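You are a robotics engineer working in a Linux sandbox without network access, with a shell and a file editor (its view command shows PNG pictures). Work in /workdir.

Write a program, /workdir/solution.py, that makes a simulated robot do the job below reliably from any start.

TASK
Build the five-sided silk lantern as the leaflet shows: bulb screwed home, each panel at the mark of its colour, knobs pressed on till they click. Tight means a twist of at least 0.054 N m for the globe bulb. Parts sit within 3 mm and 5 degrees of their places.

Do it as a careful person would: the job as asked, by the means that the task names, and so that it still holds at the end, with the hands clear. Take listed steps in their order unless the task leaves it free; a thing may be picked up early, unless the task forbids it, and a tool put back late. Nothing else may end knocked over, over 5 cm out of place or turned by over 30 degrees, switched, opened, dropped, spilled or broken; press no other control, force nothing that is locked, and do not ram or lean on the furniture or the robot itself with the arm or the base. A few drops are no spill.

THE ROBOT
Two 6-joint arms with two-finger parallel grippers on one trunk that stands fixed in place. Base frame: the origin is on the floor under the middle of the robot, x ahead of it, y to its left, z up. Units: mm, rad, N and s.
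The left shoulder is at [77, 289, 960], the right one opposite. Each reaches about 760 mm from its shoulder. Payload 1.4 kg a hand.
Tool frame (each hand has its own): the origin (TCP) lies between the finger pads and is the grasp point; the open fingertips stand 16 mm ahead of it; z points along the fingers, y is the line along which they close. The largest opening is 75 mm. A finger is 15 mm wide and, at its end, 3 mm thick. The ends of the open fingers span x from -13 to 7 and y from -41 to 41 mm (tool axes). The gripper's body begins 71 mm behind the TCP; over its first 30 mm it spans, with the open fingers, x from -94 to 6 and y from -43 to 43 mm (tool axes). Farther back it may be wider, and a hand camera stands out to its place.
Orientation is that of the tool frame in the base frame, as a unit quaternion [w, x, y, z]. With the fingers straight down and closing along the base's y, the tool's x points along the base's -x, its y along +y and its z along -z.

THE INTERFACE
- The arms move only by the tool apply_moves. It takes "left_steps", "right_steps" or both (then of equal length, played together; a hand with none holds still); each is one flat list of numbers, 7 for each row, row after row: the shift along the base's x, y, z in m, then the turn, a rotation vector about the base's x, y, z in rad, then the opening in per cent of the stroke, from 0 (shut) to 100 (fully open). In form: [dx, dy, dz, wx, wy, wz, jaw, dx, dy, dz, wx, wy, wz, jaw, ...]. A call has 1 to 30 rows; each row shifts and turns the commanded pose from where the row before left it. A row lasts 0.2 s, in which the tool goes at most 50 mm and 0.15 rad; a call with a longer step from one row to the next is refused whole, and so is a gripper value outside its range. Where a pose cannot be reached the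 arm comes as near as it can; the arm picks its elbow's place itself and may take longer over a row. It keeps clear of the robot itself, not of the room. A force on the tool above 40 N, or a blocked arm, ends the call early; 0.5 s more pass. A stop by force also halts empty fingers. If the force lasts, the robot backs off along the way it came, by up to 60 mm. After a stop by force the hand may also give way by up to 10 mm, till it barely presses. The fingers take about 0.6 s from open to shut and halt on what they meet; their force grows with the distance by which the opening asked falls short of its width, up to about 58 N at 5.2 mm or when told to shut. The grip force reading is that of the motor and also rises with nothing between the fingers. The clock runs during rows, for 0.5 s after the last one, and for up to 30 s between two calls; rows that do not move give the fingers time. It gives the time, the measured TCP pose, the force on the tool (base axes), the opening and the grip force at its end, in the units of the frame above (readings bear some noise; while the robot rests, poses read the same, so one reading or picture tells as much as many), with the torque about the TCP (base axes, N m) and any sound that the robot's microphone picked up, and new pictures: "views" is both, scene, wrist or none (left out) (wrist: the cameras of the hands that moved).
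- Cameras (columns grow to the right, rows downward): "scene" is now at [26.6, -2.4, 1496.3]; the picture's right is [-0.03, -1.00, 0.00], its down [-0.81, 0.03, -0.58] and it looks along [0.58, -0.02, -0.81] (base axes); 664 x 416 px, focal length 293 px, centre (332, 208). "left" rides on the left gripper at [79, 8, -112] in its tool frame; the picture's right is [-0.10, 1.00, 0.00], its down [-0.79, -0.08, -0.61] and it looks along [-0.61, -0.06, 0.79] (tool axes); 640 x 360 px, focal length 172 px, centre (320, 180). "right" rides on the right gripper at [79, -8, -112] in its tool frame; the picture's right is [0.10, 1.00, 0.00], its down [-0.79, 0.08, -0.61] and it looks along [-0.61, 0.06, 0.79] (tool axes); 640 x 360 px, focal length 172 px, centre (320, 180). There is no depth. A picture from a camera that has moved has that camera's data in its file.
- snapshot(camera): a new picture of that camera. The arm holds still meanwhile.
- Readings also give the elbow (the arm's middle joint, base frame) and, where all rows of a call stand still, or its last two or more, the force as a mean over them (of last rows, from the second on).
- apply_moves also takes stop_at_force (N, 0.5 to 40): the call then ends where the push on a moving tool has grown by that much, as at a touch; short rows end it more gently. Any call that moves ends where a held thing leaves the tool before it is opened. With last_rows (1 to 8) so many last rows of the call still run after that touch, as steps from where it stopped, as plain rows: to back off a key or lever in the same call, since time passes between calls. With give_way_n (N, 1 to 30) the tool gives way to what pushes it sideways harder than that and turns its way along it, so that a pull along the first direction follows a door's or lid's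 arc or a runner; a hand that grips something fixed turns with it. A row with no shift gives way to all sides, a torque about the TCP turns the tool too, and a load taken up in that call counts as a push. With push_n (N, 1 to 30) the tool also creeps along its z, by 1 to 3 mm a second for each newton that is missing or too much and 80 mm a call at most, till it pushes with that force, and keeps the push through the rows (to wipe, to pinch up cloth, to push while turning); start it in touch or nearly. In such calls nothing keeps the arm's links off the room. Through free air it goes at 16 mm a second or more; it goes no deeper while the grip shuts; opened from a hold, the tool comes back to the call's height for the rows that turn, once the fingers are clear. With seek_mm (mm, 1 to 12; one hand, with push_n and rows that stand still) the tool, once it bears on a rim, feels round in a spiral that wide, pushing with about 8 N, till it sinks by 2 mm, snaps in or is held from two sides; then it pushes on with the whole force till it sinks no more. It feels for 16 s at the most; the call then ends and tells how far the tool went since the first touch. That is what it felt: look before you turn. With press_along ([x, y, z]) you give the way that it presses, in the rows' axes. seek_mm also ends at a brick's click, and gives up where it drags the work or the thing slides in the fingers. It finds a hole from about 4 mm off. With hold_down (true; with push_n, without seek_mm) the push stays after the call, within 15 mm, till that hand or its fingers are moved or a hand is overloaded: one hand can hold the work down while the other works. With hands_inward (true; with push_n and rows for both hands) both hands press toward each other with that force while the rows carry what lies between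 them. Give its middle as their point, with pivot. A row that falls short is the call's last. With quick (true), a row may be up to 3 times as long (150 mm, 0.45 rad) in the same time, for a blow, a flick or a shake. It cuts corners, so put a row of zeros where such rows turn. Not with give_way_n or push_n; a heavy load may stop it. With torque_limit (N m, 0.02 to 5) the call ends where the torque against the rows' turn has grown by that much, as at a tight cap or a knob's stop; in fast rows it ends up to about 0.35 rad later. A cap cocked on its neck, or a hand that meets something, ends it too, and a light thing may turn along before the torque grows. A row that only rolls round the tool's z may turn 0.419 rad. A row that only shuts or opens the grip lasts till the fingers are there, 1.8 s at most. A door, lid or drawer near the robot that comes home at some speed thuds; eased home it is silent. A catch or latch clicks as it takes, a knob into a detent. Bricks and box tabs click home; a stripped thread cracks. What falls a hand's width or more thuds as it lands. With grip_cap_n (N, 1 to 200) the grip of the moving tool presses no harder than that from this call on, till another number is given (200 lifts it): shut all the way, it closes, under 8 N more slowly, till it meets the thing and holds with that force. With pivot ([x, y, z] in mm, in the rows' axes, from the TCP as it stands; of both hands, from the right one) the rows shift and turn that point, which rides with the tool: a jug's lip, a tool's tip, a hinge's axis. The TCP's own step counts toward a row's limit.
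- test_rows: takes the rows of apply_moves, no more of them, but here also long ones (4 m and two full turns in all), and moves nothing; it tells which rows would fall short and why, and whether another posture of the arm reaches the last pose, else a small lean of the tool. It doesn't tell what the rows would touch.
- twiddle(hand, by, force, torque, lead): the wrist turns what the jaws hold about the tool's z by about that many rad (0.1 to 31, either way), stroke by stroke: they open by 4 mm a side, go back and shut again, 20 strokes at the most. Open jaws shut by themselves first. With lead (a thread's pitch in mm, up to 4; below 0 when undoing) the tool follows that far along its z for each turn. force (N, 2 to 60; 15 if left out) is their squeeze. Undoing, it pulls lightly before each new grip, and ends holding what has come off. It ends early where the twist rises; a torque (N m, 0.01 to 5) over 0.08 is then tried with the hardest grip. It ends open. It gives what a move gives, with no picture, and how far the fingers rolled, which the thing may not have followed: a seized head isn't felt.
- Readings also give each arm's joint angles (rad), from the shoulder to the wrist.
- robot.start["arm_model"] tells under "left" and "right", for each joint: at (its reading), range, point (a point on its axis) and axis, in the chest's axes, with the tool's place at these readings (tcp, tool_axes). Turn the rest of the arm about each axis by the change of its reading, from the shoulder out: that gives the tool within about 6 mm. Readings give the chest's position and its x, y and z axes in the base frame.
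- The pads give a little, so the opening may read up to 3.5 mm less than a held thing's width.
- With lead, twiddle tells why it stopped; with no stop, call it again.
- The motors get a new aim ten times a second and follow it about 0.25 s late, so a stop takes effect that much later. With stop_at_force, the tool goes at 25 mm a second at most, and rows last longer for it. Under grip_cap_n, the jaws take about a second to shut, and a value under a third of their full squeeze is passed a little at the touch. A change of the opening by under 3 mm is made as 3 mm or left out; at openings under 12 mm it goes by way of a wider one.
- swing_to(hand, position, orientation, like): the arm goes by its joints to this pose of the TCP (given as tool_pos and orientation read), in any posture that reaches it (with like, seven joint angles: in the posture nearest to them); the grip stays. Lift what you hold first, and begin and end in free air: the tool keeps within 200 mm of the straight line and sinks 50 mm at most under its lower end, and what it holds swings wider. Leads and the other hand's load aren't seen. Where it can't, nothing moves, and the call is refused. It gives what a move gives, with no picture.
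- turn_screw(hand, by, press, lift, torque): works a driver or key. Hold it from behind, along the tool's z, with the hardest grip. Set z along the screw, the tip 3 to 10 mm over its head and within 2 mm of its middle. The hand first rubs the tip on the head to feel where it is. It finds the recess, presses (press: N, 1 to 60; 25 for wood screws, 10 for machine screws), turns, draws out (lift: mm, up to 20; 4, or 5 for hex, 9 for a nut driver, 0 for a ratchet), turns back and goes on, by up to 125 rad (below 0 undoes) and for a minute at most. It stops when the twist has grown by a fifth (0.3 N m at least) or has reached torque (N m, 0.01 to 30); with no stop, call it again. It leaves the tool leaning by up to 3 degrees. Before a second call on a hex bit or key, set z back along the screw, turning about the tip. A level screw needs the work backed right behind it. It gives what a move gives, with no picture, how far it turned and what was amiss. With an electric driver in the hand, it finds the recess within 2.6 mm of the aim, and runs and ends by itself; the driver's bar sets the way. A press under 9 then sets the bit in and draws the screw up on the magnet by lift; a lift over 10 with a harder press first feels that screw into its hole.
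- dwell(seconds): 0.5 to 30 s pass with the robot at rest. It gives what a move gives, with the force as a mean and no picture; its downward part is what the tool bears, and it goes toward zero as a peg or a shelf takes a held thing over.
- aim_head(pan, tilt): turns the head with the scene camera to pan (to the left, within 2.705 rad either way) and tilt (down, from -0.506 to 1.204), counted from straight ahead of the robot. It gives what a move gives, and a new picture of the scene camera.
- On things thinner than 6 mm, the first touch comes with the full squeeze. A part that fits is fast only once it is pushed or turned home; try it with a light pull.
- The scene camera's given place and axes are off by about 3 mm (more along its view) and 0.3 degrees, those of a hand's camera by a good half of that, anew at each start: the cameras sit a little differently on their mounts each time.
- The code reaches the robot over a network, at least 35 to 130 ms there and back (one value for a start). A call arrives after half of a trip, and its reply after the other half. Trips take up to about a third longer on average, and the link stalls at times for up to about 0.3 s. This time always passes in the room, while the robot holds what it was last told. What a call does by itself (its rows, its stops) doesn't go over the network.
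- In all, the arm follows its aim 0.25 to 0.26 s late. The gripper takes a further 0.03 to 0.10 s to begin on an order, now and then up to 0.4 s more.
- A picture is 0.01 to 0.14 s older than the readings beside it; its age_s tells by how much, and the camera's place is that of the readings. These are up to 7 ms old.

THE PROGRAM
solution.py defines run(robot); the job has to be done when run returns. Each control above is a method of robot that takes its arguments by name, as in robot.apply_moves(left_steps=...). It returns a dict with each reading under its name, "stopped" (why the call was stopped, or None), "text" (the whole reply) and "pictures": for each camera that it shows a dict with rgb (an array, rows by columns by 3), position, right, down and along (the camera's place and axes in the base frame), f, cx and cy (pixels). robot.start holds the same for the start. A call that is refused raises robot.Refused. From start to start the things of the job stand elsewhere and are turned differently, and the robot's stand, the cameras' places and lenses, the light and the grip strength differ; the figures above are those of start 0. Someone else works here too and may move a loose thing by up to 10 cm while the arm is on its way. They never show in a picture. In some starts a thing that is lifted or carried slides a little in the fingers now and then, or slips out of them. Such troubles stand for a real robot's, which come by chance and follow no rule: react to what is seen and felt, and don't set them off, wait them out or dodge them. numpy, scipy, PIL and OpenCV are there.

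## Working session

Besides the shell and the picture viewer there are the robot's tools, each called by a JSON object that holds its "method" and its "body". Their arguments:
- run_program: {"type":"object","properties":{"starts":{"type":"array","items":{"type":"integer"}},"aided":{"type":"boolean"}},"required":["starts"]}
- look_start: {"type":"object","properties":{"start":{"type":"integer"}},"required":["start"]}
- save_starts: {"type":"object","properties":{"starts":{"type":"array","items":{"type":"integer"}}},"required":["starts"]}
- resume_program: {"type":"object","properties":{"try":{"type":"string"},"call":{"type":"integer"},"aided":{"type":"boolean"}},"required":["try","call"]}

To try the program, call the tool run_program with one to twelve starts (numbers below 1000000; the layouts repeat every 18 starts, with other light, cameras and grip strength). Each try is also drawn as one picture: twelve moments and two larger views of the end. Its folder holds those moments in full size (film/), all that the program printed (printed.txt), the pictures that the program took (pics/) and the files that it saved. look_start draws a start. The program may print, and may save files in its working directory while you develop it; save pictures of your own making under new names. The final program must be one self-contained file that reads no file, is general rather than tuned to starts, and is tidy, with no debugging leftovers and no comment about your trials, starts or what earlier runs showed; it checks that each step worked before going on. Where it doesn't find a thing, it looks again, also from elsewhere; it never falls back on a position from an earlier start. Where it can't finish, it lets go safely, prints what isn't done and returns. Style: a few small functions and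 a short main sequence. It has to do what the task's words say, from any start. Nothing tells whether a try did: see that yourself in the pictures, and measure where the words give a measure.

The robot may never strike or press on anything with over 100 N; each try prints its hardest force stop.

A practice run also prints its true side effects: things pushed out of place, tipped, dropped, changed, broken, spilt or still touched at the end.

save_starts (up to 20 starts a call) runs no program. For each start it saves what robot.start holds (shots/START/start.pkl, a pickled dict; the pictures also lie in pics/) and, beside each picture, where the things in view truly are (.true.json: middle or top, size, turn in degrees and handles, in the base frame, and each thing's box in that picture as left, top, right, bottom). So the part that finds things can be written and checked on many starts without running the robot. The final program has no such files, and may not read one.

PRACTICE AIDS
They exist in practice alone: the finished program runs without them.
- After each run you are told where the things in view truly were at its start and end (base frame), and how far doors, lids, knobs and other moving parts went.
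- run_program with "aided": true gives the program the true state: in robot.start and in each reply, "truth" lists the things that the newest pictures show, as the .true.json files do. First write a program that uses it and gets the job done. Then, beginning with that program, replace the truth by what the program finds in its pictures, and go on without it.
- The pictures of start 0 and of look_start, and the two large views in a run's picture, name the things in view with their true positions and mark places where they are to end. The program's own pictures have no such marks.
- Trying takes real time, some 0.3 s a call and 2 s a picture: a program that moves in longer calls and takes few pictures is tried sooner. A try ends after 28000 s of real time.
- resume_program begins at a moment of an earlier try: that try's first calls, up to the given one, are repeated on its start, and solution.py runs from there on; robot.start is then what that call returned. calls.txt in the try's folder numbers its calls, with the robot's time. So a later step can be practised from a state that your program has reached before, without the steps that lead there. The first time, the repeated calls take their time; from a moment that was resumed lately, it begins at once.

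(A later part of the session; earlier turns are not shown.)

{"method": "run_program", "body": {"starts": [108,94,102,106,107,91,93,95,96,99,103,105], "aided": true}}

```text
start 108: the program ran to its end; ended at 1476 s after 889 calls; force stops 0; side effects: none; picture: runs/058_start108/film.png
truly, at the start (base frame, mm): lantern base middle [547.0, -46.0, 770.0], turned -94.0 degrees; grooved post middle [610.0, -222.0, 816.0], turned 175.0 degrees; blue silk panel middle [437.0, -288.0, 801.0], turned -10.0 degrees; grooved post middle [606.0, -267.0, 816.0], turned 175.0 degrees; red silk panel middle [424.0, -364.0, 801.0], turned -10.0 degrees; grooved post middle [603.0, -312.0, 816.0], turned 175.0 degrees; yellow silk panel middle [443.0, -257.0, 801.0], turned -10.0 degrees; grooved post middle [599.0, -357.0, 816.0], turned 175.0 degrees; green silk panel middle [430.0, -328.0, 801.0], turned -10.0 degrees; grooved post middle [595.0, -402.0, 816.0], turned 175.0 degrees; purple silk panel middle [418.0, -395.0, 801.0], turned -10.0 degrees; five-sided crown ring middle [580.0, 177.0, 745.0], turned -89.0 degrees; globe bulb middle [564.0, 357.0, 756.0], turned 150.0 degrees; brass ball knob middle [360.0, 29.0, 750.0], turned -43.0 degrees; brass ball knob middle [457.0, 170.0, 750.0], turned -114.0 degrees; brass ball knob middle [379.0, 136.0, 750.0], turned -147.0 degrees
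truly, at the end (base frame, mm): lantern base middle [398.0, -81.0, 770.0], turned 74.0 degrees; grooved post middle [475.0, -59.0, 832.0], turned 20.0 degrees; blue silk panel middle [371.0, -37.0, 829.0], turned 38.0 degrees; grooved post middle [405.0, -11.0, 832.0], turned 92.0 degrees; red silk panel middle [352.0, -103.0, 829.0], turned 110.0 degrees; grooved post middle [452.0, -140.0, 832.0], turned -52.0 degrees; yellow silk panel middle [410.0, -142.0, 829.0], turned 2.0 degrees; grooved post middle [338.0, -63.0, 832.0], turned 166.0 degrees; green silk panel middle [464.0, -100.0, 829.0], turned 74.0 degrees; grooved post middle [367.0, -143.0, 832.0], turned -123.0 degrees; purple silk panel middle [440.0, -35.0, 829.0], turned -34.0 degrees; five-sided crown ring middle [413.0, -90.0, 890.0], turned -142.0 degrees; globe bulb middle [407.0, -83.0, 818.0], turned 111.0 degrees; brass ball knob middle [475.0, -59.0, 905.0], turned -90.0 degrees; brass ball knob middle [367.0, -143.0, 905.0], turned -174.0 degrees; brass ball knob middle [452.0, -140.0, 905.0], turned -164.0 degrees
28   [apply_moves] stopped in row 8 (right hand): the held thing left the tool; the commanded pose is now the measured one stopped in row 8 (right hand): the held thing left the tool; the commanded po
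Trying again, as the right arm was stopped: stopped in row 8 (right hand): the held thing left the tool; the commanded pose is now the measured one
43   [apply_moves] stopped in row 11 (right hand): the held thing left the tool; the commanded pose is now the measured one stopped in row 11 (right hand): the held thing left the tool; the commanded 
Trying again, as the right arm was stopped: stopped in row 11 (right hand): the held thing left the tool; the commanded pose is now the measured one
59   [apply_moves] stopped in row 17 (right hand): the held thing left the tool; the commanded pose is now the measured one stopped in row 17 (right hand): the held thing left the tool; the commanded 
Trying again, as the right arm was stopped: stopped in row 17 (right hand): the held thing left the tool; the commanded pose is now the measured one
Trying again, as the base is not where it was
727   [apply_moves]  heard: snap
764   [apply_moves]  heard: snap
803   [apply_moves]  heard: snap
839   [apply_moves]  heard: snap
885   [apply_moves]  heard: snap
The lantern is built.

start 94: the program ran to its end; ended at 1377 s after 847 calls; force stops 0; side effects: none; picture: runs/058_start94/film.png
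truly, at the start (base frame, mm): lantern base middle [488.0, 45.0, 770.0], turned -84.0 degrees; grooved post middle [559.0, -179.0, 816.0], turned -177.0 degrees; blue silk panel middle [408.0, -182.0, 801.0], turned 27.0 degrees; grooved post middle [561.0, -224.0, 816.0], turned -177.0 degrees; red silk panel middle [443.0, -250.0, 801.0], turned 27.0 degrees; grooved post middle [563.0, -269.0, 816.0], turned -177.0 degrees; yellow silk panel middle [394.0, -154.0, 801.0], turned 27.0 degrees; grooved post middle [565.0, -314.0, 816.0], turned -177.0 degrees; green silk panel middle [427.0, -218.0, 801.0], turned 27.0 degrees; grooved post middle [567.0, -359.0, 816.0], turned -177.0 degrees; purple silk panel middle [458.0, -278.0, 801.0], turned 27.0 degrees; five-sided crown ring middle [523.0, 287.0, 745.0], turned 94.0 degrees; globe bulb middle [499.0, 422.0, 756.0], turned -120.0 degrees; brass ball knob middle [323.0, 63.0, 750.0], turned -137.0 degrees; brass ball knob middle [334.0, 126.0, 750.0], turned 153.0 degrees; brass ball knob middle [299.0, 185.0, 750.0], turned -99.0 degrees
truly, at the end (base frame, mm): lantern base middle [414.0, -9.0, 770.0], turned -60.0 degrees; grooved post middle [468.0, 22.0, 832.0], turned 30.0 degrees; blue silk panel middle [429.0, 39.0, 829.0], turned -24.0 degrees; grooved post middle [391.0, 57.0, 832.0], turned 101.0 degrees; red silk panel middle [362.0, 25.0, 829.0], turned 48.0 degrees; grooved post middle [458.0, -62.0, 832.0], turned -43.0 degrees; yellow silk panel middle [355.0, -42.0, 829.0], turned 120.0 degrees; grooved post middle [334.0, -6.0, 832.0], turned 174.0 degrees; green silk panel middle [417.0, -71.0, 829.0], turned 12.0 degrees; grooved post middle [376.0, -79.0, 832.0], turned -114.0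 degrees; purple silk panel middle [464.0, -20.0, 829.0], turned 84.0 degrees; five-sided crown ring middle [397.0, -13.0, 890.0], turned 83.0 degrees; globe bulb middle [405.0, -14.0, 818.0], turned -128.0 degrees; brass ball knob middle [376.0, -79.0, 905.0], turned 67.0 degrees; brass ball knob middle [468.0, 22.0, 905.0], turned 160.0 degrees; brass ball knob middle [458.0, -62.0, 905.0], turned -137.0 degrees
662   [apply_moves]  heard: snap
704   [apply_moves]  heard: snap
750   [apply_moves]  heard: snap
804   [apply_moves]  heard: snap
843   [apply_moves]  heard: snap
The lantern is built.

start 102: the program ran to its end; ended at 1181 s after 703 calls; force stops 0; side effects: none; picture: runs/058_start102/film.png
truly, at the start (base frame, mm): lantern base middle [347.0, 73.0, 770.0], turned 2.0 degrees; grooved post middle [425.0, -71.0, 816.0], turned -172.0 degrees; blue silk panel middle [296.0, -148.0, 801.0], turned 14.0 degrees; grooved post middle [432.0, -116.0, 816.0], turned -172.0 degrees; red silk panel middle [315.0, -222.0, 801.0], turned 14.0 degrees; grooved post middle [438.0, -160.0, 816.0], turned -172.0 degrees; yellow silk panel middle [289.0, -118.0, 801.0], turned 14.0 degrees; grooved post middle [445.0, -205.0, 816.0], turned -172.0 degrees; green silk panel middle [306.0, -187.0, 801.0], turned 14.0 degrees; grooved post middle [451.0, -250.0, 816.0], turned -172.0 degrees; purple silk panel middle [323.0, -253.0, 801.0], turned 14.0 degrees; five-sided crown ring middle [391.0, 306.0, 745.0], turned -179.0 degrees; globe bulb middle [450.0, 468.0, 756.0], turned -29.0 degrees; brass ball knob middle [203.0, 133.0, 750.0], turned 167.0 degrees; brass ball knob middle [241.0, 238.0, 750.0], turned -89.0 degrees;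 brass ball knob middle [193.0, 228.0, 750.0], turned -155.0 degrees
truly, at the end (base frame, mm): lantern base middle [281.0, 29.0, 770.0], turned 26.0 degrees; grooved post middle [337.0, 70.0, 832.0], turned 46.0 degrees; blue silk panel middle [234.0, 47.0, 829.0], turned 63.0 degrees; grooved post middle [254.0, 84.0, 832.0], turned 116.0 degrees; red silk panel middle [244.0, -21.0, 829.0], turned 134.0 degrees; grooved post middle [350.0, -14.0, 832.0], turned -27.0 degrees; yellow silk panel middle [313.0, -32.0, 829.0], turned 27.0 degrees; grooved post middle [215.0, 9.0, 832.0], turned -172.0 degrees; green silk panel middle [344.0, 28.0, 829.0], turned 99.0 degrees; grooved post middle [274.0, -51.0, 832.0], turned -100.0 degrees; purple silk panel middle [295.0, 77.0, 829.0], turned -10.0 degrees; five-sided crown ring middle [277.0, 18.0, 890.0], turned 98.0 degrees; globe bulb middle [286.0, 20.0, 818.0], turned 76.0 degrees; brass ball knob middle [215.0, 9.0, 905.0], turned 133.0 degrees; brass ball knob middle [274.0, -51.0, 905.0], turned 43.0 degrees; brass ball knob middle [350.0, -14.0, 905.0], turned 37.0 degrees
547   [apply_moves]  heard: snap
586   [apply_moves]  heard: snap
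619   [apply_moves]  heard: snap
663   [apply_moves]  heard: snap
699   [apply_moves]  heard: snap
The lantern is built.

start 106: the program ran to its end; ended at 1221 s after 726 calls; force stops 0; side effects: none; picture: runs/058_start106/film.png
truly, at the start (base frame, mm): lantern base middle [426.0, -31.0, 770.0], turned -88.0 degrees; grooved post middle [545.0, -253.0, 816.0], turned -177.0 degrees; blue silk panel middle [369.0, -272.0, 801.0], turned 6.0 degrees; grooved post middle [547.0, -298.0, 816.0], turned -177.0 degrees; red silk panel middle [377.0, -348.0, 801.0], turned 6.0 degrees; grooved post middle [550.0, -343.0, 816.0], turned -177.0 degrees; yellow silk panel middle [366.0, -240.0, 801.0], turned 6.0 degrees; grooved post middle [552.0, -388.0, 816.0], turned -177.0 degrees; green silk panel middle [373.0, -312.0, 801.0], turned 6.0 degrees; grooved post middle [554.0, -433.0, 816.0], turned -177.0 degrees; purple silk panel middle [381.0, -379.0, 801.0], turned 6.0 degrees; five-sided crown ring middle [512.0, 179.0, 745.0], turned -89.0 degrees; globe bulb middle [548.0, 346.0, 756.0], turned 94.0 degrees; brass ball knob middle [370.0, 132.0, 750.0], turned -56.0 degrees; brass ball knob middle [390.0, 190.0, 750.0], turned 63.0 degrees; brass ball knob middle [328.0, 142.0, 750.0], turned 79.0 degrees
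truly, at the end (base frame, mm): lantern base middle [378.0, -102.0, 770.0], turned -69.0 degrees; grooved post middle [436.0, -80.0, 832.0], turned 22.0 degrees; blue silk panel middle [400.0, -56.0, 829.0], turned -33.0 degrees; grooved post middle [364.0, -34.0, 832.0], turned 93.0 degrees; red silk panel middle [331.0, -61.0, 829.0], turned 39.0 degrees; grooved post middle [415.0, -162.0, 832.0], turned -50.0 degrees; yellow silk panel middle [314.0, -127.0, 829.0], turned 111.0 degrees; grooved post middle [299.0, -88.0, 832.0], turned 165.0 degrees; green silk panel middle [372.0, -164.0, 829.0], turned 4.0 degrees; grooved post middle [330.0, -167.0, 832.0], turned -123.0 degrees; purple silk panel middle [425.0, -120.0, 829.0], turned 75.0 degrees; five-sided crown ring middle [375.0, -113.0, 890.0], turned -140.0 degrees; globe bulb middle [369.0, -106.0, 818.0], turned 81.0 degrees; brass ball knob middle [330.0, -167.0, 905.0], turned -94.0 degrees; brass ball knob middle [436.0, -80.0, 905.0], turned 100.0 degrees; brass ball knob middle [415.0, -162.0, 905.0], turned 40.0 degrees
578   [apply_moves]  heard: snap
611   [apply_moves]  heard: snap
650   [apply_moves]  heard: snap
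687   [apply_moves]  heard: snap
722   [apply_moves]  heard: snap
The lantern is built.

start 107: the program ran to its end; ended at 1256 s after 755 calls; force stops 0; side effects: none; picture: runs/058_start107/film.png
truly, at the start (base frame, mm): lantern base middle [460.0, 6.0, 770.0], turned -178.0 degrees; grooved post middle [563.0, -144.0, 816.0], turned 180.0 degrees; blue silk panel middle [446.0, -180.0, 801.0], turned -23.0 degrees; grooved post middle [563.0, -189.0, 816.0], turned 180.0 degrees; red silk panel middle [416.0, -250.0, 801.0], turned -23.0 degrees; grooved post middle [563.0, -234.0, 816.0], turned 180.0 degrees; yellow silk panel middle [459.0, -151.0, 801.0], turned -23.0 degrees; grooved post middle [562.0, -279.0, 816.0], turned 180.0 degrees; green silk panel middle [430.0, -217.0, 801.0], turned -23.0 degrees; grooved post middle [562.0, -324.0, 816.0], turned 180.0 degrees; purple silk panel middle [404.0, -279.0, 801.0], turned -23.0 degrees; five-sided crown ring middle [564.0, 280.0, 745.0], turned -90.0 degrees; globe bulb middle [579.0, 412.0, 756.0], turned -108.0 degrees; brass ball knob middle [432.0, 248.0, 750.0], turned 71.0 degrees; brass ball knob middle [416.0, 164.0, 750.0], turned 169.0 degrees; brass ball knob middle [359.0, 193.0, 750.0], turned 0.0 degrees
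truly, at the end (base frame, mm): lantern base middle [418.0, -9.0, 770.0], turned 150.0 degrees; grooved post middle [488.0, 30.0, 832.0], turned 24.0 degrees; blue silk panel middle [429.0, -58.0, 829.0], turned 7.0 degrees; grooved post middle [415.0, 71.0, 832.0], turned 98.0 degrees; red silk panel middle [480.0, -12.0, 829.0], turned 79.0 degrees; grooved post middle [472.0, -53.0, 832.0], turned -48.0 degrees; yellow silk panel middle [451.0, 51.0, 829.0], turned -30.0 degrees; grooved post middle [352.0, 14.0, 832.0], turned 168.0 degrees; green silk panel middle [383.0, 42.0, 829.0], turned 43.0 degrees; grooved post middle [387.0, -63.0, 832.0], turned -120.0 degrees; purple silk panel middle [370.0, -25.0, 829.0], turned 114.0 degrees; five-sided crown ring middle [429.0, -7.0, 890.0], turned -138.0 degrees; globe bulb middle [423.0, 0.0, 818.0], turned 86.0 degrees; brass ball knob middle [387.0, -63.0, 905.0], turned 78.0 degrees; brass ball knob middle [488.0, 30.0, 905.0], turned 145.0 degrees; brass ball knob middle [471.0, -53.0, 905.0], turned 6.0 degrees
599   [apply_moves]  heard: snap
632   [apply_moves]  heard: snap
675   [apply_moves]  heard: snap
715   [apply_moves]  heard: snap
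751   [apply_moves]  heard: snap
The lantern is built.

start 91: the program ran to its end; ended at 1331 s after 790 calls; force stops 0; side effects: none; picture: runs/058_start91/film.png
truly, at the start (base frame, mm): lantern base middle [378.0, -112.0, 770.0], turned 84.0 degrees; grooved post middle [456.0, -280.0, 816.0], turned 172.0 degrees; blue silk panel middle [306.0, -347.0, 801.0], turned 12.0 degrees; grooved post middle [449.0, -324.0, 816.0], turned 172.0 degrees; red silk panel middle [322.0, -422.0, 801.0], turned 12.0 degrees; grooved post middle [442.0, -369.0, 816.0], turned 172.0 degrees; yellow silk panel middle [299.0, -316.0, 801.0], turned 12.0 degrees; grooved post middle [436.0, -413.0, 816.0], turned 172.0 degrees; green silk panel middle [314.0, -387.0, 801.0], turned 12.0 degrees; grooved post middle [429.0, -458.0, 816.0], turned 172.0 degrees; purple silk panel middle [329.0, -453.0, 801.0], turned 12.0 degrees; five-sided crown ring middle [386.0, 137.0, 745.0], turned -102.0 degrees; globe bulb middle [391.0, 316.0, 756.0], turned 115.0 degrees; brass ball knob middle [189.0, -122.0, 750.0], turned -76.0 degrees; brass ball knob middle [241.0, 152.0, 750.0], turned -52.0 degrees; brass ball knob middle [236.0, 61.0, 750.0], turned -118.0 degrees
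truly, at the end (base frame, mm): lantern base middle [339.0, -102.0, 770.0], turned 76.0 degrees; grooved post middle [415.0, -78.0, 832.0], turned 21.0 degrees; blue silk panel middle [294.0, -127.0, 829.0], turned 112.0 degrees; grooved post middle [344.0, -33.0, 832.0], turned 94.0 degrees; red silk panel middle [352.0, -164.0, 829.0], turned 4.0 degrees; grooved post middle [395.0, -160.0, 832.0], turned -49.0 degrees; yellow silk panel middle [405.0, -120.0, 829.0], turned 76.0 degrees; grooved post middle [279.0, -87.0, 832.0], turned 166.0 degrees; green silk panel middle [380.0, -55.0, 829.0], turned -32.0 degrees; grooved post middle [310.0, -166.0, 832.0], turned -122.0 degrees; purple silk panel middle [311.0, -60.0, 829.0], turned 40.0 degrees; five-sided crown ring middle [355.0, -112.0, 890.0], turned -140.0 degrees; globe bulb middle [349.0, -105.0, 818.0], turned 74.0 degrees; brass ball knob middle [310.0, -166.0, 905.0], turned 18.0 degrees; brass ball knob middle [395.0, -160.0, 905.0], turned -111.0 degrees; brass ball knob middle [415.0, -78.0, 905.0], turned -163.0 degrees
552   [apply_moves]  heard: snap
591   [apply_moves]  heard: snap
612   [apply_moves] stopped in row 7 (right hand): the held thing left the tool; the commanded pose is now the measured one heard: thud stopped in row 7 (right hand): the held thing left the tool; the
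Trying again, as the right arm was stopped: stopped in row 7 (right hand): the held thing left the tool; the commanded pose is now the measured one
707   [apply_moves]  heard: snap
745   [apply_moves]  heard: snap
786   [apply_moves]  heard: snap
The lantern is built.

start 93: the program ran to its end; ended at 1689 s after 899 calls; force stops 10, the hardest at 47 N; side effects: none; picture: runs/058_start93/film.png
truly, at the start (base frame, mm): lantern base middle [353.0, -152.0, 770.0], turned -94.0 degrees; grooved post middle [447.0, -340.0, 816.0], turned -179.0 degrees; blue silk panel middle [310.0, -343.0, 801.0], turned 10.0 degrees; grooved post middle [448.0, -385.0, 816.0], turned -179.0 degrees; red silk panel middle [323.0, -419.0, 801.0], turned 10.0 degrees; grooved post middle [448.0, -430.0, 816.0], turned -179.0 degrees; yellow silk panel middle [304.0, -312.0, 801.0], turned 10.0 degrees; grooved post middle [449.0, -475.0, 816.0], turned -179.0 degrees; green silk panel middle [317.0, -383.0, 801.0], turned 10.0 degrees; grooved post middle [450.0, -520.0, 816.0], turned -179.0 degrees; purple silk panel middle [329.0, -450.0, 801.0], turned 10.0 degrees; five-sided crown ring middle [414.0, 128.0, 745.0], turned -86.0 degrees; globe bulb middle [302.0, 276.0, 756.0], turned -57.0 degrees; brass ball knob middle [260.0, 10.0, 750.0], turned -53.0 degrees; brass ball knob middle [210.0, 63.0, 750.0], turned -30.0 degrees; brass ball knob middle [271.0, 195.0, 750.0], turned -84.0 degrees
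truly, at the end (base frame, mm): lantern base middle [337.0, -136.0, 770.0], turned -112.0 degrees; grooved post middle [374.0, -78.0, 832.0], turned 50.0 degrees; blue silk panel middle [384.0, -118.0, 829.0], turned 104.0 degrees; grooved post middle [394.0, -159.0, 832.0], turned -23.0 degrees; red silk panel middle [331.0, -75.0, 829.0], turned -4.0 degrees; grooved post middle [289.0, -71.0, 832.0], turned 122.0 degrees; yellow silk panel middle [273.0, -111.0, 829.0], turned 68.0 degrees; grooved post middle [322.0, -204.0, 832.0], turned -94.0 degrees; green silk panel middle [289.0, -177.0, 829.0], turned -40.0 degrees; grooved post middle [257.0, -150.0, 832.0], turned -166.0 degrees; purple silk panel middle [357.0, -182.0, 829.0], turned 32.0 degrees; five-sided crown ring middle [333.0, -126.0, 890.0], turned -40.0 degrees; globe bulb middle [328.0, -133.0, 818.0], turned -52.0 degrees; brass ball knob middle [373.0, -78.0, 905.0], turned -164.0 degrees; brass ball knob middle [394.0, -159.0, 905.0], turned -95.0 degrees; brass ball knob middle [322.0, -204.0, 905.0], turned -37.0 degrees
passed its limit at 40 N (the readings are from after the stop); the com
151   [apply_moves] stopped in row 8 (left hand): the force on the tool passed its limit at 44 N (the readings are from after the stop); the commanded pose is now the measured one stopped in row 8 (le
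Trying again, as the left arm was stopped: stopped in row 8 (left hand): the force on the tool passed its limit at 44 N (the readings are from after the stop); the com
163   [apply_moves] stopped in row 8 (left hand): the force on the tool passed its limit at 45 N (the readings are from after the stop); the commanded pose is now the measured one stopped in row 8 (le
Trying again, as the left arm was stopped: stopped in row 8 (left hand): the force on the tool passed its limit at 45 N (the readings are from after the stop); the com
175   [apply_moves] stopped in row 8 (left hand): the force on the tool passed its limit at 46 N (the readings are from after the stop); the commanded pose is now the measured one stopped in row 8 (le
Trying again, as the left arm was stopped: stopped in row 8 (left hand): the force on the tool passed its limit at 46 N (the readings are from after the stop); the com
186   [apply_moves] stopped in row 8 (left hand): the force on the tool passed its limit at 40 N (the readings are from after the stop); the commanded pose is now the measured one stopped in row 8 (le
Trying again, as the left arm was stopped: stopped in row 8 (left hand): the force on the tool passed its limit at 40 N (the readings are from after the stop); the com
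198   [apply_moves] stopped in row 8 (left hand): the force on the tool passed its limit at 47 N (the readings are from after the stop); the commanded pose is now the measured one stopped in row 8 (le
Trying again, as the left arm was stopped: stopped in row 8 (left hand): the force on the tool passed its limit at 47 N (the readings are from after the stop); the com
693   [apply_moves]  heard: snap
719   [apply_moves] stopped in row 5 (right hand): the held thing left the tool; the commanded pose is now the measured one stopped in row 5 (right hand): the held thing left the tool; the commanded p
Trying again, as the right arm was stopped: stopped in row 5 (right hand): the held thing left the tool; the commanded pose is now the measured one
Trying again, as the knob is not where it was
787   [apply_moves]  heard: snap
829   [apply_moves]  heard: snap
860   [apply_moves]  heard: snap
895   [apply_moves]  heard: snap
The lantern is built.

start 95: the program ran to its end; ended at 1248 s after 740 calls; force stops 0; side effects: none; picture: runs/058_start95/film.png
truly, at the start (base frame, mm): lantern base middle [383.0, -102.0, 770.0], turned 89.0 degrees; grooved post middle [487.0, -286.0, 816.0], turned -172.0 degrees; blue silk panel middle [325.0, -359.0, 801.0], turned 5.0 degrees; grooved post middle [493.0, -331.0, 816.0], turned -172.0 degrees; red silk panel middle [331.0, -435.0, 801.0], turned 5.0 degrees; grooved post middle [500.0, -375.0, 816.0], turned -172.0 degrees; yellow silk panel middle [322.0, -328.0, 801.0], turned 5.0 degrees; grooved post middle [506.0, -420.0, 816.0], turned -172.0 degrees; green silk panel middle [328.0, -400.0, 801.0], turned 5.0 degrees; grooved post middle [512.0, -465.0, 816.0], turned -172.0 degrees;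 purple silk panel middle [334.0, -467.0, 801.0], turned 5.0 degrees; five-sided crown ring middle [459.0, 109.0, 745.0], turned -90.0 degrees; globe bulb middle [456.0, 291.0, 756.0], turned -93.0 degrees; brass ball knob middle [271.0, 33.0, 750.0], turned -7.0 degrees; brass ball knob middle [341.0, 55.0, 750.0], turned 126.0 degrees; brass ball knob middle [344.0, 112.0, 750.0], turned -35.0 degrees
truly, at the end (base frame, mm): lantern base middle [348.0, -109.0, 770.0], turned 97.0 degrees; grooved post middle [411.0, -59.0, 832.0], turned 41.0 degrees; blue silk panel middle [315.0, -148.0, 829.0], turned -47.0 degrees; grooved post middle [421.0, -143.0, 832.0], turned -29.0 degrees; red silk panel middle [382.0, -162.0, 829.0], turned 25.0 degrees; grooved post middle [328.0, -43.0, 832.0], turned 116.0 degrees; yellow silk panel middle [416.0, -101.0, 829.0], turned 97.0 degrees; grooved post middle [344.0, -179.0, 832.0], turned -101.0 degrees; green silk panel middle [369.0, -51.0, 829.0], turned -11.0 degrees; grooved post middle [287.0, -117.0, 832.0], turned -173.0 degrees; purple silk panel middle [307.0, -80.0, 829.0], turned 61.0 degrees; five-sided crown ring middle [365.0, -102.0, 890.0], turned -47.0 degrees; globe bulb middle [358.0, -108.0, 818.0], turned 17.0 degrees; brass ball knob middle [411.0, -59.0, 905.0], turned 102.0 degrees; brass ball knob middle [344.0, -179.0, 905.0], turned -110.0 degrees; brass ball knob middle [287.0, -117.0, 905.0], turned -46.0 degrees
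557   [apply_moves]  heard: snap
616   [apply_moves]  heard: snap
654   [apply_moves]  heard: snap
694   [apply_moves]  heard: snap
736   [apply_moves]  heard: snap
The lantern is built.

start 96: the program ran to its end; ended at 1108 s after 667 calls; force stops 0; side effects: none; picture: runs/058_start96/film.png
truly, at the start (base frame, mm): lantern base middle [321.0, -136.0, 770.0], turned 111.0 degrees; grooved post middle [449.0, -342.0, 816.0], turned 172.0 degrees; blue silk panel middle [309.0, -394.0, 801.0], turned -7.0 degrees; grooved post middle [442.0, -386.0, 816.0], turned 172.0 degrees; red silk panel middle [300.0, -470.0, 801.0], turned -7.0 degrees; grooved post middle [436.0, -431.0, 816.0], turned 172.0 degrees; yellow silk panel middle [313.0, -362.0, 801.0], turned -7.0 degrees; grooved post middle [430.0, -476.0, 816.0], turned 172.0 degrees; green silk panel middle [304.0, -434.0, 801.0], turned -7.0 degrees; grooved post middle [424.0, -520.0, 816.0], turned 172.0 degrees; purple silk panel middle [297.0, -501.0, 801.0], turned -7.0 degrees; five-sided crown ring middle [420.0, 119.0, 745.0], turned -88.0 degrees; globe bulb middle [292.0, 283.0, 757.0], turned 178.0 degrees; brass ball knob middle [221.0, 34.0, 750.0], turned 27.0 degrees; brass ball knob middle [264.0, 59.0, 750.0], turned -60.0 degrees; brass ball knob middle [206.0, 137.0, 750.0], turned 35.0 degrees
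truly, at the end (base frame, mm): lantern base middle [320.0, -132.0, 770.0], turned 102.0 degrees; grooved post middle [378.0, -77.0, 832.0], turned 48.0 degrees; blue silk panel middle [290.0, -173.0, 829.0], turned -41.0 degrees; grooved post middle [396.0, -159.0, 832.0], turned -23.0 degrees; red silk panel middle [359.0, -181.0, 829.0], turned 30.0 degrees; grooved post middle [294.0, -68.0, 832.0], turned 120.0 degrees; yellow silk panel middle [387.0, -118.0, 829.0], turned 102.0 degrees; grooved post middle [322.0, -202.0, 832.0], turned -96.0 degrees; green silk panel middle [337.0, -72.0, 829.0], turned -6.0 degrees; grooved post middle [259.0, -145.0, 832.0], turned -168.0 degrees; purple silk panel middle [277.0, -107.0, 829.0], turned 66.0 degrees; five-sided crown ring middle [336.0, -124.0, 890.0], turned -42.0 degrees; globe bulb middle [330.0, -130.0, 818.0], turned 94.0 degrees; brass ball knob middle [378.0, -77.0, 905.0], turned 170.0 degrees; brass ball knob middle [259.0, -145.0, 905.0], turned -127.0 degrees; brass ball knob middle [396.0, -159.0, 905.0], turned -31.0 degrees
508   [apply_moves]  heard: snap
548   [apply_moves]  heard: snap
590   [apply_moves]  heard: snap
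628   [apply_moves]  heard: snap
663   [apply_moves]  heard: snap
The lantern is built.

start 99: the program ran to its end; ended at 1158 s after 707 calls; force stops 0; side effects: none; picture: runs/058_start99/film.png
truly, at the start (base frame, mm): lantern base middle [427.0, -33.0, 770.0], turned 97.0 degrees; grooved post middle [566.0, -243.0, 816.0], turned 172.0 degrees; blue silk panel middle [418.0, -281.0, 801.0], turned -8.0 degrees; grooved post middle [559.0, -287.0, 816.0], turned 172.0 degrees; red silk panel middle [407.0, -357.0, 801.0], turned -8.0 degrees; grooved post middle [553.0, -332.0, 816.0], turned 172.0 degrees; yellow silk panel middle [422.0, -250.0, 801.0], turned -8.0 degrees; grooved post middle [546.0, -376.0, 816.0], turned 172.0 degrees; green silk panel middle [412.0, -321.0, 801.0], turned -8.0 degrees; grooved post middle [540.0, -421.0, 816.0], turned 172.0 degrees; purple silk panel middle [403.0, -388.0, 801.0], turned -8.0 degrees; five-sided crown ring middle [511.0, 231.0, 745.0], turned -83.0 degrees; globe bulb middle [514.0, 412.0, 756.0], turned 62.0 degrees; brass ball knob middle [321.0, 112.0, 750.0], turned -5.0 degrees; brass ball knob middle [384.0, 132.0, 750.0], turned -64.0 degrees; brass ball knob middle [377.0, 223.0, 750.0], turned 17.0 degrees
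truly, at the end (base frame, mm): lantern base middle [356.0, -113.0, 770.0], turned 95.0 degrees; grooved post middle [420.0, -66.0, 832.0], turned 41.0 degrees; blue silk panel middle [322.0, -151.0, 829.0], turned -49.0 degrees; grooved post middle [427.0, -150.0, 832.0], turned -31.0 degrees; red silk panel middle [388.0, -167.0, 829.0], turned 23.0 degrees; grooved post middle [338.0, -46.0, 832.0], turned 114.0 degrees; yellow silk panel middle [424.0, -107.0, 829.0], turned 95.0 degrees; grooved post middle [349.0, -183.0, 832.0], turned -103.0 degrees; green silk panel middle [379.0, -56.0, 829.0], turned -13.0 degrees; grooved post middle [294.0, -118.0, 832.0], turned -176.0 degrees; purple silk panel middle [316.0, -82.0, 829.0], turned 59.0 degrees; five-sided crown ring middle [374.0, -117.0, 890.0], turned -121.0 degrees; globe bulb middle [366.0, -113.0, 818.0], turned 62.0 degrees; brass ball knob middle [427.0, -150.0, 905.0], turned -26.0 degrees; brass ball knob middle [349.0, -183.0, 905.0], turned -114.0 degrees; brass ball knob middle [420.0, -66.0, 905.0], turned 43.0 degrees
Trying again, as the fingers missed the knob
Trying again, as the knob is not where it was
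541   [apply_moves]  heard: snap
580   [apply_moves]  heard: snap
628   [apply_moves]  heard: snap
667   [apply_moves]  heard: snap
703   [apply_moves]  heard: snap
The lantern is built.

start 103: the program ran to its end; ended at 1116 s after 656 calls; force stops 0; side effects: none; picture: runs/058_start103/film.png
truly, at the start (base frame, mm): lantern base middle [329.0, -149.0, 770.0], turned 167.0 degrees; grooved post middle [411.0, -312.0, 816.0], turned -171.0 degrees; blue silk panel middle [292.0, -348.0, 801.0], turned -16.0 degrees; grooved post middle [418.0, -356.0, 816.0], turned -171.0 degrees; red silk panel middle [271.0, -422.0, 801.0], turned -16.0 degrees; grooved post middle [425.0, -401.0, 816.0], turned -171.0 degrees; yellow silk panel middle [301.0, -318.0, 801.0], turned -16.0 degrees; grooved post middle [432.0, -445.0, 816.0], turned -171.0 degrees; green silk panel middle [281.0, -388.0, 801.0], turned -16.0 degrees; grooved post middle [439.0, -490.0, 816.0], turned -171.0 degrees; purple silk panel middle [263.0, -452.0, 801.0], turned -16.0 degrees; five-sided crown ring middle [406.0, 133.0, 745.0], turned -104.0 degrees; globe bulb middle [308.0, 312.0, 756.0], turned 84.0 degrees; brass ball knob middle [275.0, 65.0, 750.0], turned -86.0 degrees; brass ball knob middle [258.0, 18.0, 750.0], turned 178.0 degrees; brass ball knob middle [228.0, 93.0, 750.0], turned -87.0 degrees
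truly, at the end (base frame, mm): lantern base middle [329.0, -149.0, 770.0], turned 167.0 degrees; grooved post middle [386.0, -92.0, 832.0], turned 41.0 degrees; blue silk panel middle [354.0, -193.0, 829.0], turned 23.0 degrees; grooved post middle [394.0, -176.0, 832.0], turned -31.0 degrees; red silk panel middle [389.0, -134.0, 829.0], turned 96.0 degrees; grooved post middle [303.0, -73.0, 832.0], turned 115.0 degrees; yellow silk panel middle [344.0, -82.0, 829.0], turned -13.0 degrees; grooved post middle [316.0, -210.0, 832.0], turned -102.0 degrees; green silk panel middle [281.0, -110.0, 829.0], turned 59.0 degrees; grooved post middle [260.0, -146.0, 832.0], turned -175.0 degrees; purple silk panel middle [287.0, -178.0, 829.0], turned -48.0 degrees; five-sided crown ring middle [340.0, -144.0, 890.0], turned -121.0 degrees; globe bulb middle [332.0, -139.0, 818.0], turned 70.0 degrees; brass ball knob middle [394.0, -176.0, 905.0], turned -110.0 degrees; brass ball knob middle [385.0, -92.0, 905.0], turned 153.0 degrees; brass ball knob middle [316.0, -210.0, 905.0], turned 128.0 degrees
507   [apply_moves]  heard: snap
544   [apply_moves]  heard: snap
579   [apply_moves]  heard: snap
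617   [apply_moves]  heard: snap
652   [apply_moves]  heard: snap
The lantern is built.

start 105: the program ran to its end; ended at 1151 s after 680 calls; force stops 0; side effects: none; picture: runs/058_start105/film.png
truly, at the start (base frame, mm): lantern base middle [383.0, -8.0, 770.0], turned 81.0 degrees; grooved post middle [435.0, -200.0, 816.0], turned -172.0 degrees; blue silk panel middle [316.0, -267.0, 801.0], turned 10.0 degrees; grooved post middle [441.0, -245.0, 816.0], turned -172.0 degrees; red silk panel middle [330.0, -343.0, 801.0], turned 10.0 degrees; grooved post middle [447.0, -289.0, 816.0], turned -172.0 degrees; yellow silk panel middle [310.0, -236.0, 801.0], turned 10.0 degrees; grooved post middle [453.0, -334.0, 816.0], turned -172.0 degrees; green silk panel middle [323.0, -307.0, 801.0], turned 10.0 degrees; grooved post middle [460.0, -378.0, 816.0], turned -172.0 degrees; purple silk panel middle [335.0, -373.0, 801.0], turned 10.0 degrees; five-sided crown ring middle [420.0, 219.0, 745.0], turned -90.0 degrees; globe bulb middle [415.0, 377.0, 756.0], turned -130.0 degrees; brass ball knob middle [292.0, 208.0, 750.0], turned -14.0 degrees; brass ball knob middle [195.0, 78.0, 750.0], turned -81.0 degrees; brass ball knob middle [297.0, 260.0, 750.0], turned -126.0 degrees
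truly, at the end (base frame, mm): lantern base middle [310.0, -76.0, 770.0], turned 83.0 degrees; grooved post middle [383.0, -42.0, 832.0], turned 29.0 degrees; blue silk panel middle [269.0, -105.0, 829.0], turned 120.0 degrees; grooved post middle [305.0, -7.0, 832.0], turned 101.0 degrees; red silk panel middle [331.0, -135.0, 829.0], turned 11.0 degrees; grooved post middle [373.0, -126.0, 832.0], turned -43.0 degrees; yellow silk panel middle [377.0, -83.0, 829.0], turned 83.0 degrees; grooved post middle [248.0, -69.0, 832.0], turned 174.0 degrees; green silk panel middle [344.0, -25.0, 829.0], turned -25.0 degrees; grooved post middle [290.0, -143.0, 832.0], turned -114.0 degrees; purple silk panel middle [276.0, -38.0, 829.0], turned 48.0 degrees; five-sided crown ring middle [327.0, -83.0, 890.0], turned -132.0 degrees; globe bulb middle [320.0, -77.0, 818.0], turned 105.0 degrees; brass ball knob middle [383.0, -42.0, 905.0], turned 45.0 degrees; brass ball knob middle [290.0, -142.0, 905.0], turned -172.0 degrees; brass ball knob middle [248.0, -69.0, 905.0], turned 128.0 degrees
525   [apply_moves]  heard: snap
562   [apply_moves]  heard: snap
600   [apply_moves]  heard: snap
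641   [apply_moves]  heard: snap
676   [apply_moves]  heard: snap
The lantern is built.
```

```bash
cd /workdir; cp -r src tmp/src_058; awk '$1>=20 && $1<=215' runs/058_start93/say.txt | cut -c1-200 | head -120
```

```text
23     r see base 261/0.95 [-1.9 1.9 0.6 0.4 0.2 18.3] 
25     r see base 263/0.96 [-0.7 0.2 0.1 0.6 0.2 1.0] 
27     r see base 260/0.95 [0.1 0.6 0.0 0.6 0.2 -0.1] 
29     r see base 261/0.96 [0.7 0.9 0.1 0.6 0.2 0.0] 
33     r see base 292/0.97 [-0.1 -4.5 1.6 -0.6 0.4 0.1] 
33     r see base 293/0.97 [0.1 -0.0 1.2 -0.0 0.3 0.0] 
35     r see base 299/0.96 [0.3 0.5 -1.0 0.1 -0.4 0.0] 
38     r see base 288/0.96 [-1.1 -0.9 -1.0 -0.1 0.1 0.0] 
42     r see base 274/0.97 [1.0 0.8 0.9 0.4 -0.3 0.8] 
44     r see base 271/0.96 [0.6 0.6 0.9 0.6 -0.3 2.0] 
48     r see base 289/0.94 [0.3 -2.1 0.1 -0.5 0.1 -0.1] 
48     r see base 290/0.94 [-0.0 -0.0 0.8 0.1 -0.2 -0.0] 
50     r see base 298/0.97 [-0.0 -0.1 -0.2 0.0 0.0 -0.0] 
53     r see base 287/0.97 [-0.2 -0.6 -1.0 -0.1 0.1 -0.1] 
57     r see base 271/0.96 [0.6 0.5 1.2 0.4 -0.1 2.8] 
59     r see base 273/0.96 [0.9 0.3 0.7 0.4 -0.2 1.8] 
63     r see base 282/0.92 [-0.2 -1.4 0.3 -0.3 0.2 0.0] 
63     r see base 281/0.92 [0.0 -0.0 0.8 0.0 -0.1 -0.0] 
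63    truth base [10.1 0.0 30.0] y-90 t0;
64 CHECKPOINT s3
64   slid off by [-2.1 -7.1 0.0 0.0 -0.1 2.1] [0.3 0.5 0.3 0.3 0.3]
67   spot bulb [330.4 249.0 745.6] 0.57
67     l see bulb 45/0.79 [-0.3 -0.2 -0.9 0.2 0.3 -0.5] 
67   size_up [14.6 2.0 0.0 0.1 0.1 1.2]
67 TAKE bulb left cost 1.3 lean 24 50 [330.9 248.6 745.6]
69     l see bulb 58/0.95 [1.7 -0.5 2.0 0.0 -0.2 -0.4] 
73     l see bulb 59/0.98 [1.3 0.3 -0.2 -0.1 -0.0 0.2] 
79   [apply_moves] stopped in row 1 (left hand): the force on the tool passed its limit at 40 N (the readings are from after the stop); the commanded pose is now the measured one stopped in row 1 (lef
79 SETBACK the left arm was stopped: stopped in row 1 (left hand): the force on the tool passed its limit at 40 N (the readings are from after the stop); the commanded pose is now the measured one ['s
85   spot bulb [303.2 245.9 745.6] 0.23
85     l see bulb 44/0.77 [-3.9 -10.4 -1.0 0.1 0.3 -33.5] 
85   size_up [-2.0 -7.1 -0.0 0.2 0.1 -32.9]
85 TAKE bulb left cost 2.6 lean 29 60 [329.0 241.6 745.5]
87     l see bulb 54/0.90 [1.0 0.7 0.2 0.2 -0.1 0.9] 
91     l see bulb 57/0.97 [0.4 -0.2 -0.2 -0.0 0.0 -0.0] 
97   [apply_moves] stopped in row 1 (left hand): the force on the tool passed its limit at 40 N (the readings are from after the stop); the commanded pose is now the measured one stopped in row 1 (lef
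97 SETBACK the left arm was stopped: stopped in row 1 (left hand): the force on the tool passed its limit at 40 N (the readings are from after the stop); the commanded pose is now the measured one ['s
103   spot bulb [321.0 236.8 745.6] 0.65
103     l see bulb 46/0.81 [-7.4 -4.8 -0.3 0.3 0.5 -1.1] 
103   size_up [-3.6 -3.7 -0.0 0.2 -0.0 -1.1]
103 TAKE bulb left cost 2.4 lean 29 60 [325.7 237.9 745.5]
105     l see bulb 54/0.93 [0.5 1.9 -0.3 0.3 0.0 0.3] 
110     l see bulb 53/0.90 [0.9 0.6 0.4 0.1 -0.1 0.2] 
111   [apply_moves] stopped in row 7 (left hand): the force on the tool passed its limit at 45 N (the readings are from after the stop); the commanded pose is now the measured one stopped in row 7 (le
111 SETBACK the left arm was stopped: stopped in row 7 (left hand): the force on the tool passed its limit at 45 N (the readings are from after the stop); the commanded pose is now the measured one ['
117   spot bulb [320.0 235.9 745.5] 0.63
117     l see bulb 48/0.84 [0.2 0.1 -0.1 0.3 0.1 0.3] 
117   size_up [-5.6 -3.3 0.0 0.2 -0.0 -4.6]
117 TAKE bulb left cost 3.3 lean 29 60 [320.3 235.6 745.5]
119     l see bulb 55/0.92 [1.0 1.2 0.1 0.4 -0.3 1.0] 
122     l see bulb 53/0.91 [0.8 0.6 -0.0 0.2 0.0 -0.4] 
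123   [apply_moves] stopped in row 8 (left hand): the force on the tool passed its limit at 43 N (the readings are from after the stop); the commanded pose is now the measured one stopped in row 8 (le
123 SETBACK the left arm was stopped: stopped in row 8 (left hand): the force on the tool passed its limit at 43 N (the readings are from after the stop); the commanded pose is now the measured one ['
129   spot bulb [315.5 235.7 745.6] 0.68
129     l see bulb 46/0.84 [-4.9 -0.6 -0.3 0.4 0.3 -0.6] 
129   size_up [-2.2 -1.0 -0.0 0.1 -0.0 -0.5]
129 TAKE bulb left cost 3.3 lean 29 60 [318.4 235.3 745.5]
131     l see bulb 57/0.95 [1.8 0.4 1.3 0.2 -0.4 0.7] 
134     l see bulb 53/0.90 [0.4 0.5 -0.2 0.1 0.1 -0.1] 
140   [apply_moves] stopped in row 1 (left hand): the force on the tool passed its limit at 40 N (the readings are from after the stop); the commanded pose is now the measured one stopped in row 1 (le
140 SETBACK the left arm was stopped: stopped in row 1 (left hand): the force on the tool passed its limit at 40 N (the readings are from after the stop); the commanded pose is now the measured one ['
146   spot bulb [312.7 230.1 745.5] 0.74
146     l see bulb 48/0.83 [0.3 -0.2 -0.5 0.2 -0.2 0.6] 
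146   size_up [-6.0 -5.9 0.0 0.1 -0.1 -23.0]
146 TAKE bulb left cost 1.3 lean 31 17 [312.6 230.0 745.5]
148     l see bulb 36/0.72 [3.1 -0.2 1.1 -0.2 -0.0 0.7] 
150     l see bulb 34/0.67 [0.4 0.2 -0.2 0.0 0.0 -0.7] 
151   [apply_moves] stopped in row 8 (left hand): the force on the tool passed its limit at 44 N (the readings are from after the stop); the commanded pose is now the measured one stopped in row 8 (le
151 SETBACK the left arm was stopped: stopped in row 8 (left hand): the force on the tool passed its limit at 44 N (the readings are from after the stop); the commanded pose is now the measured one ['
157   spot bulb [310.3 231.1 745.6] 0.73
157     l see bulb 50/0.88 [-4.0 1.6 -0.4 0.4 0.1 0.2] 
157   size_up [-1.9 0.5 -0.0 0.1 -0.1 0.0]
157 TAKE bulb left cost 1.3 lean 31 9 [311.8 230.3 745.5]
159     l see bulb 37/0.74 [3.0 -2.1 0.4 -0.4 0.3 1.0] 
162     l see bulb 33/0.66 [1.1 0.8 0.3 0.0 -0.1 0.1] 
163   [apply_moves] stopped in row 8 (left hand): the force on the tool passed its limit at 45 N (the readings are from after the stop); the commanded pose is now the measured one stopped in row 8 (le
163 SETBACK the left arm was stopped: stopped in row 8 (left hand): the force on the tool passed its limit at 45 N (the readings are from after the stop); the commanded pose is now the measured one ['
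169   spot bulb [311.5 229.7 745.5] 0.80
169     l see bulb 51/0.88 [-2.6 -0.1 -0.8 0.2 0.0 -0.6] 
169   size_up [-1.4 -0.2 -0.0 0.1 -0.1 -0.6]
169 TAKE bulb left cost 1.6 lean 31 17 [312.9 229.5 745.5]
171     l see bulb 39/0.75 [2.3 0.4 0.8 -0.2 -0.1 0.7] 
174     l see bulb 34/0.66 [0.2 0.2 -0.4 -0.0 0.1 -0.1] 
175   [apply_moves] stopped in row 8 (left hand): the force on the tool passed its limit at 46 N (the readings are from after the stop); the commanded pose is now the measured one stopped in row 8 (le
175 SETBACK the left arm was stopped: stopped in row 8 (left hand): the force on the tool passed its limit at 46 N (the readings are from after the stop); the commanded pose is now the measured one ['
181   spot bulb [311.5 230.7 745.5] 0.71
181     l see bulb 50/0.88 [-1.9 1.0 -0.1 0.3 -0.0 -1.0] 
181   size_up [-0.9 0.3 -0.0 0.1 -0.1 -1.1]
181 TAKE bulb left cost 1.5 lean 26 24 [312.6 230.0 745.5]
183     l see bulb 41/0.81 [1.8 0.1 0.2 -0.1 -0.1 0.7] 
185     l see bulb 40/0.79 [-0.3 -0.2 -0.5 0.0 0.2 -0.2] 
186   [apply_moves] stopped in row 8 (left hand): the force on the tool passed its limit at 40 N (the readings are from after the stop); the commanded pose is now the measured one stopped in row 8 (le
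186 SETBACK the left arm was stopped: stopped in row 8 (left hand): the force on the tool passed its limit at 40 N (the readings are from after the stop); the commanded pose is now the measured one ['
192   spot bulb [310.9 229.2 745.5] 0.75
192     l see bulb 51/0.88 [-2.0 -0.4 -0.0 0.3 -0.1 0.7] 
192   size_up [-1.1 -0.6 0.0 0.1 -0.1 0.7]
192 TAKE bulb left cost 1.3 lean 31 17 [311.8 229.2 745.5]
194     l see bulb 35/0.70 [1.9 0.1 0.8 -0.1 -0.0 0.7] 
197     l see bulb 34/0.67 [0.5 0.2 0.2 0.0 -0.1 -0.1] 
198   [apply_moves] stopped in row 8 (left hand): the force on the tool passed its limit at 47 N (the readings are from after the stop); the commanded pose is now the measured one stopped in row 8 (le
198 SETBACK the left arm was stopped: stopped in row 8 (left hand): the force on the tool passed its limit at 47 N (the readings are from after the stop); the commanded pose is now the measured one ['
204   spot bulb [310.7 230.0 745.5] 0.72
204     l see bulb 51/0.89 [-1.4 0.6 -0.2 0.2 -0.0 -0.8] 
204   size_up [-0.7 0.1 -0.0 0.1 -0.1 -0.9]
204 TAKE bulb left cost 5.5 lean 14 70 [311.9 229.3 745.5]
206     l see bulb 48/0.86 [1.5 -0.3 -0.6 -0.1 0.1 0.4] 
209     l see bulb 41/0.73 [-0.3 0.8 -0.6 -0.1 0.1 -1.3] 
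215   gripped 39.5 [-3.3 0.0 0.4 0.0 -0.8 0.0] F [-1.4 0.6 1.4]
```

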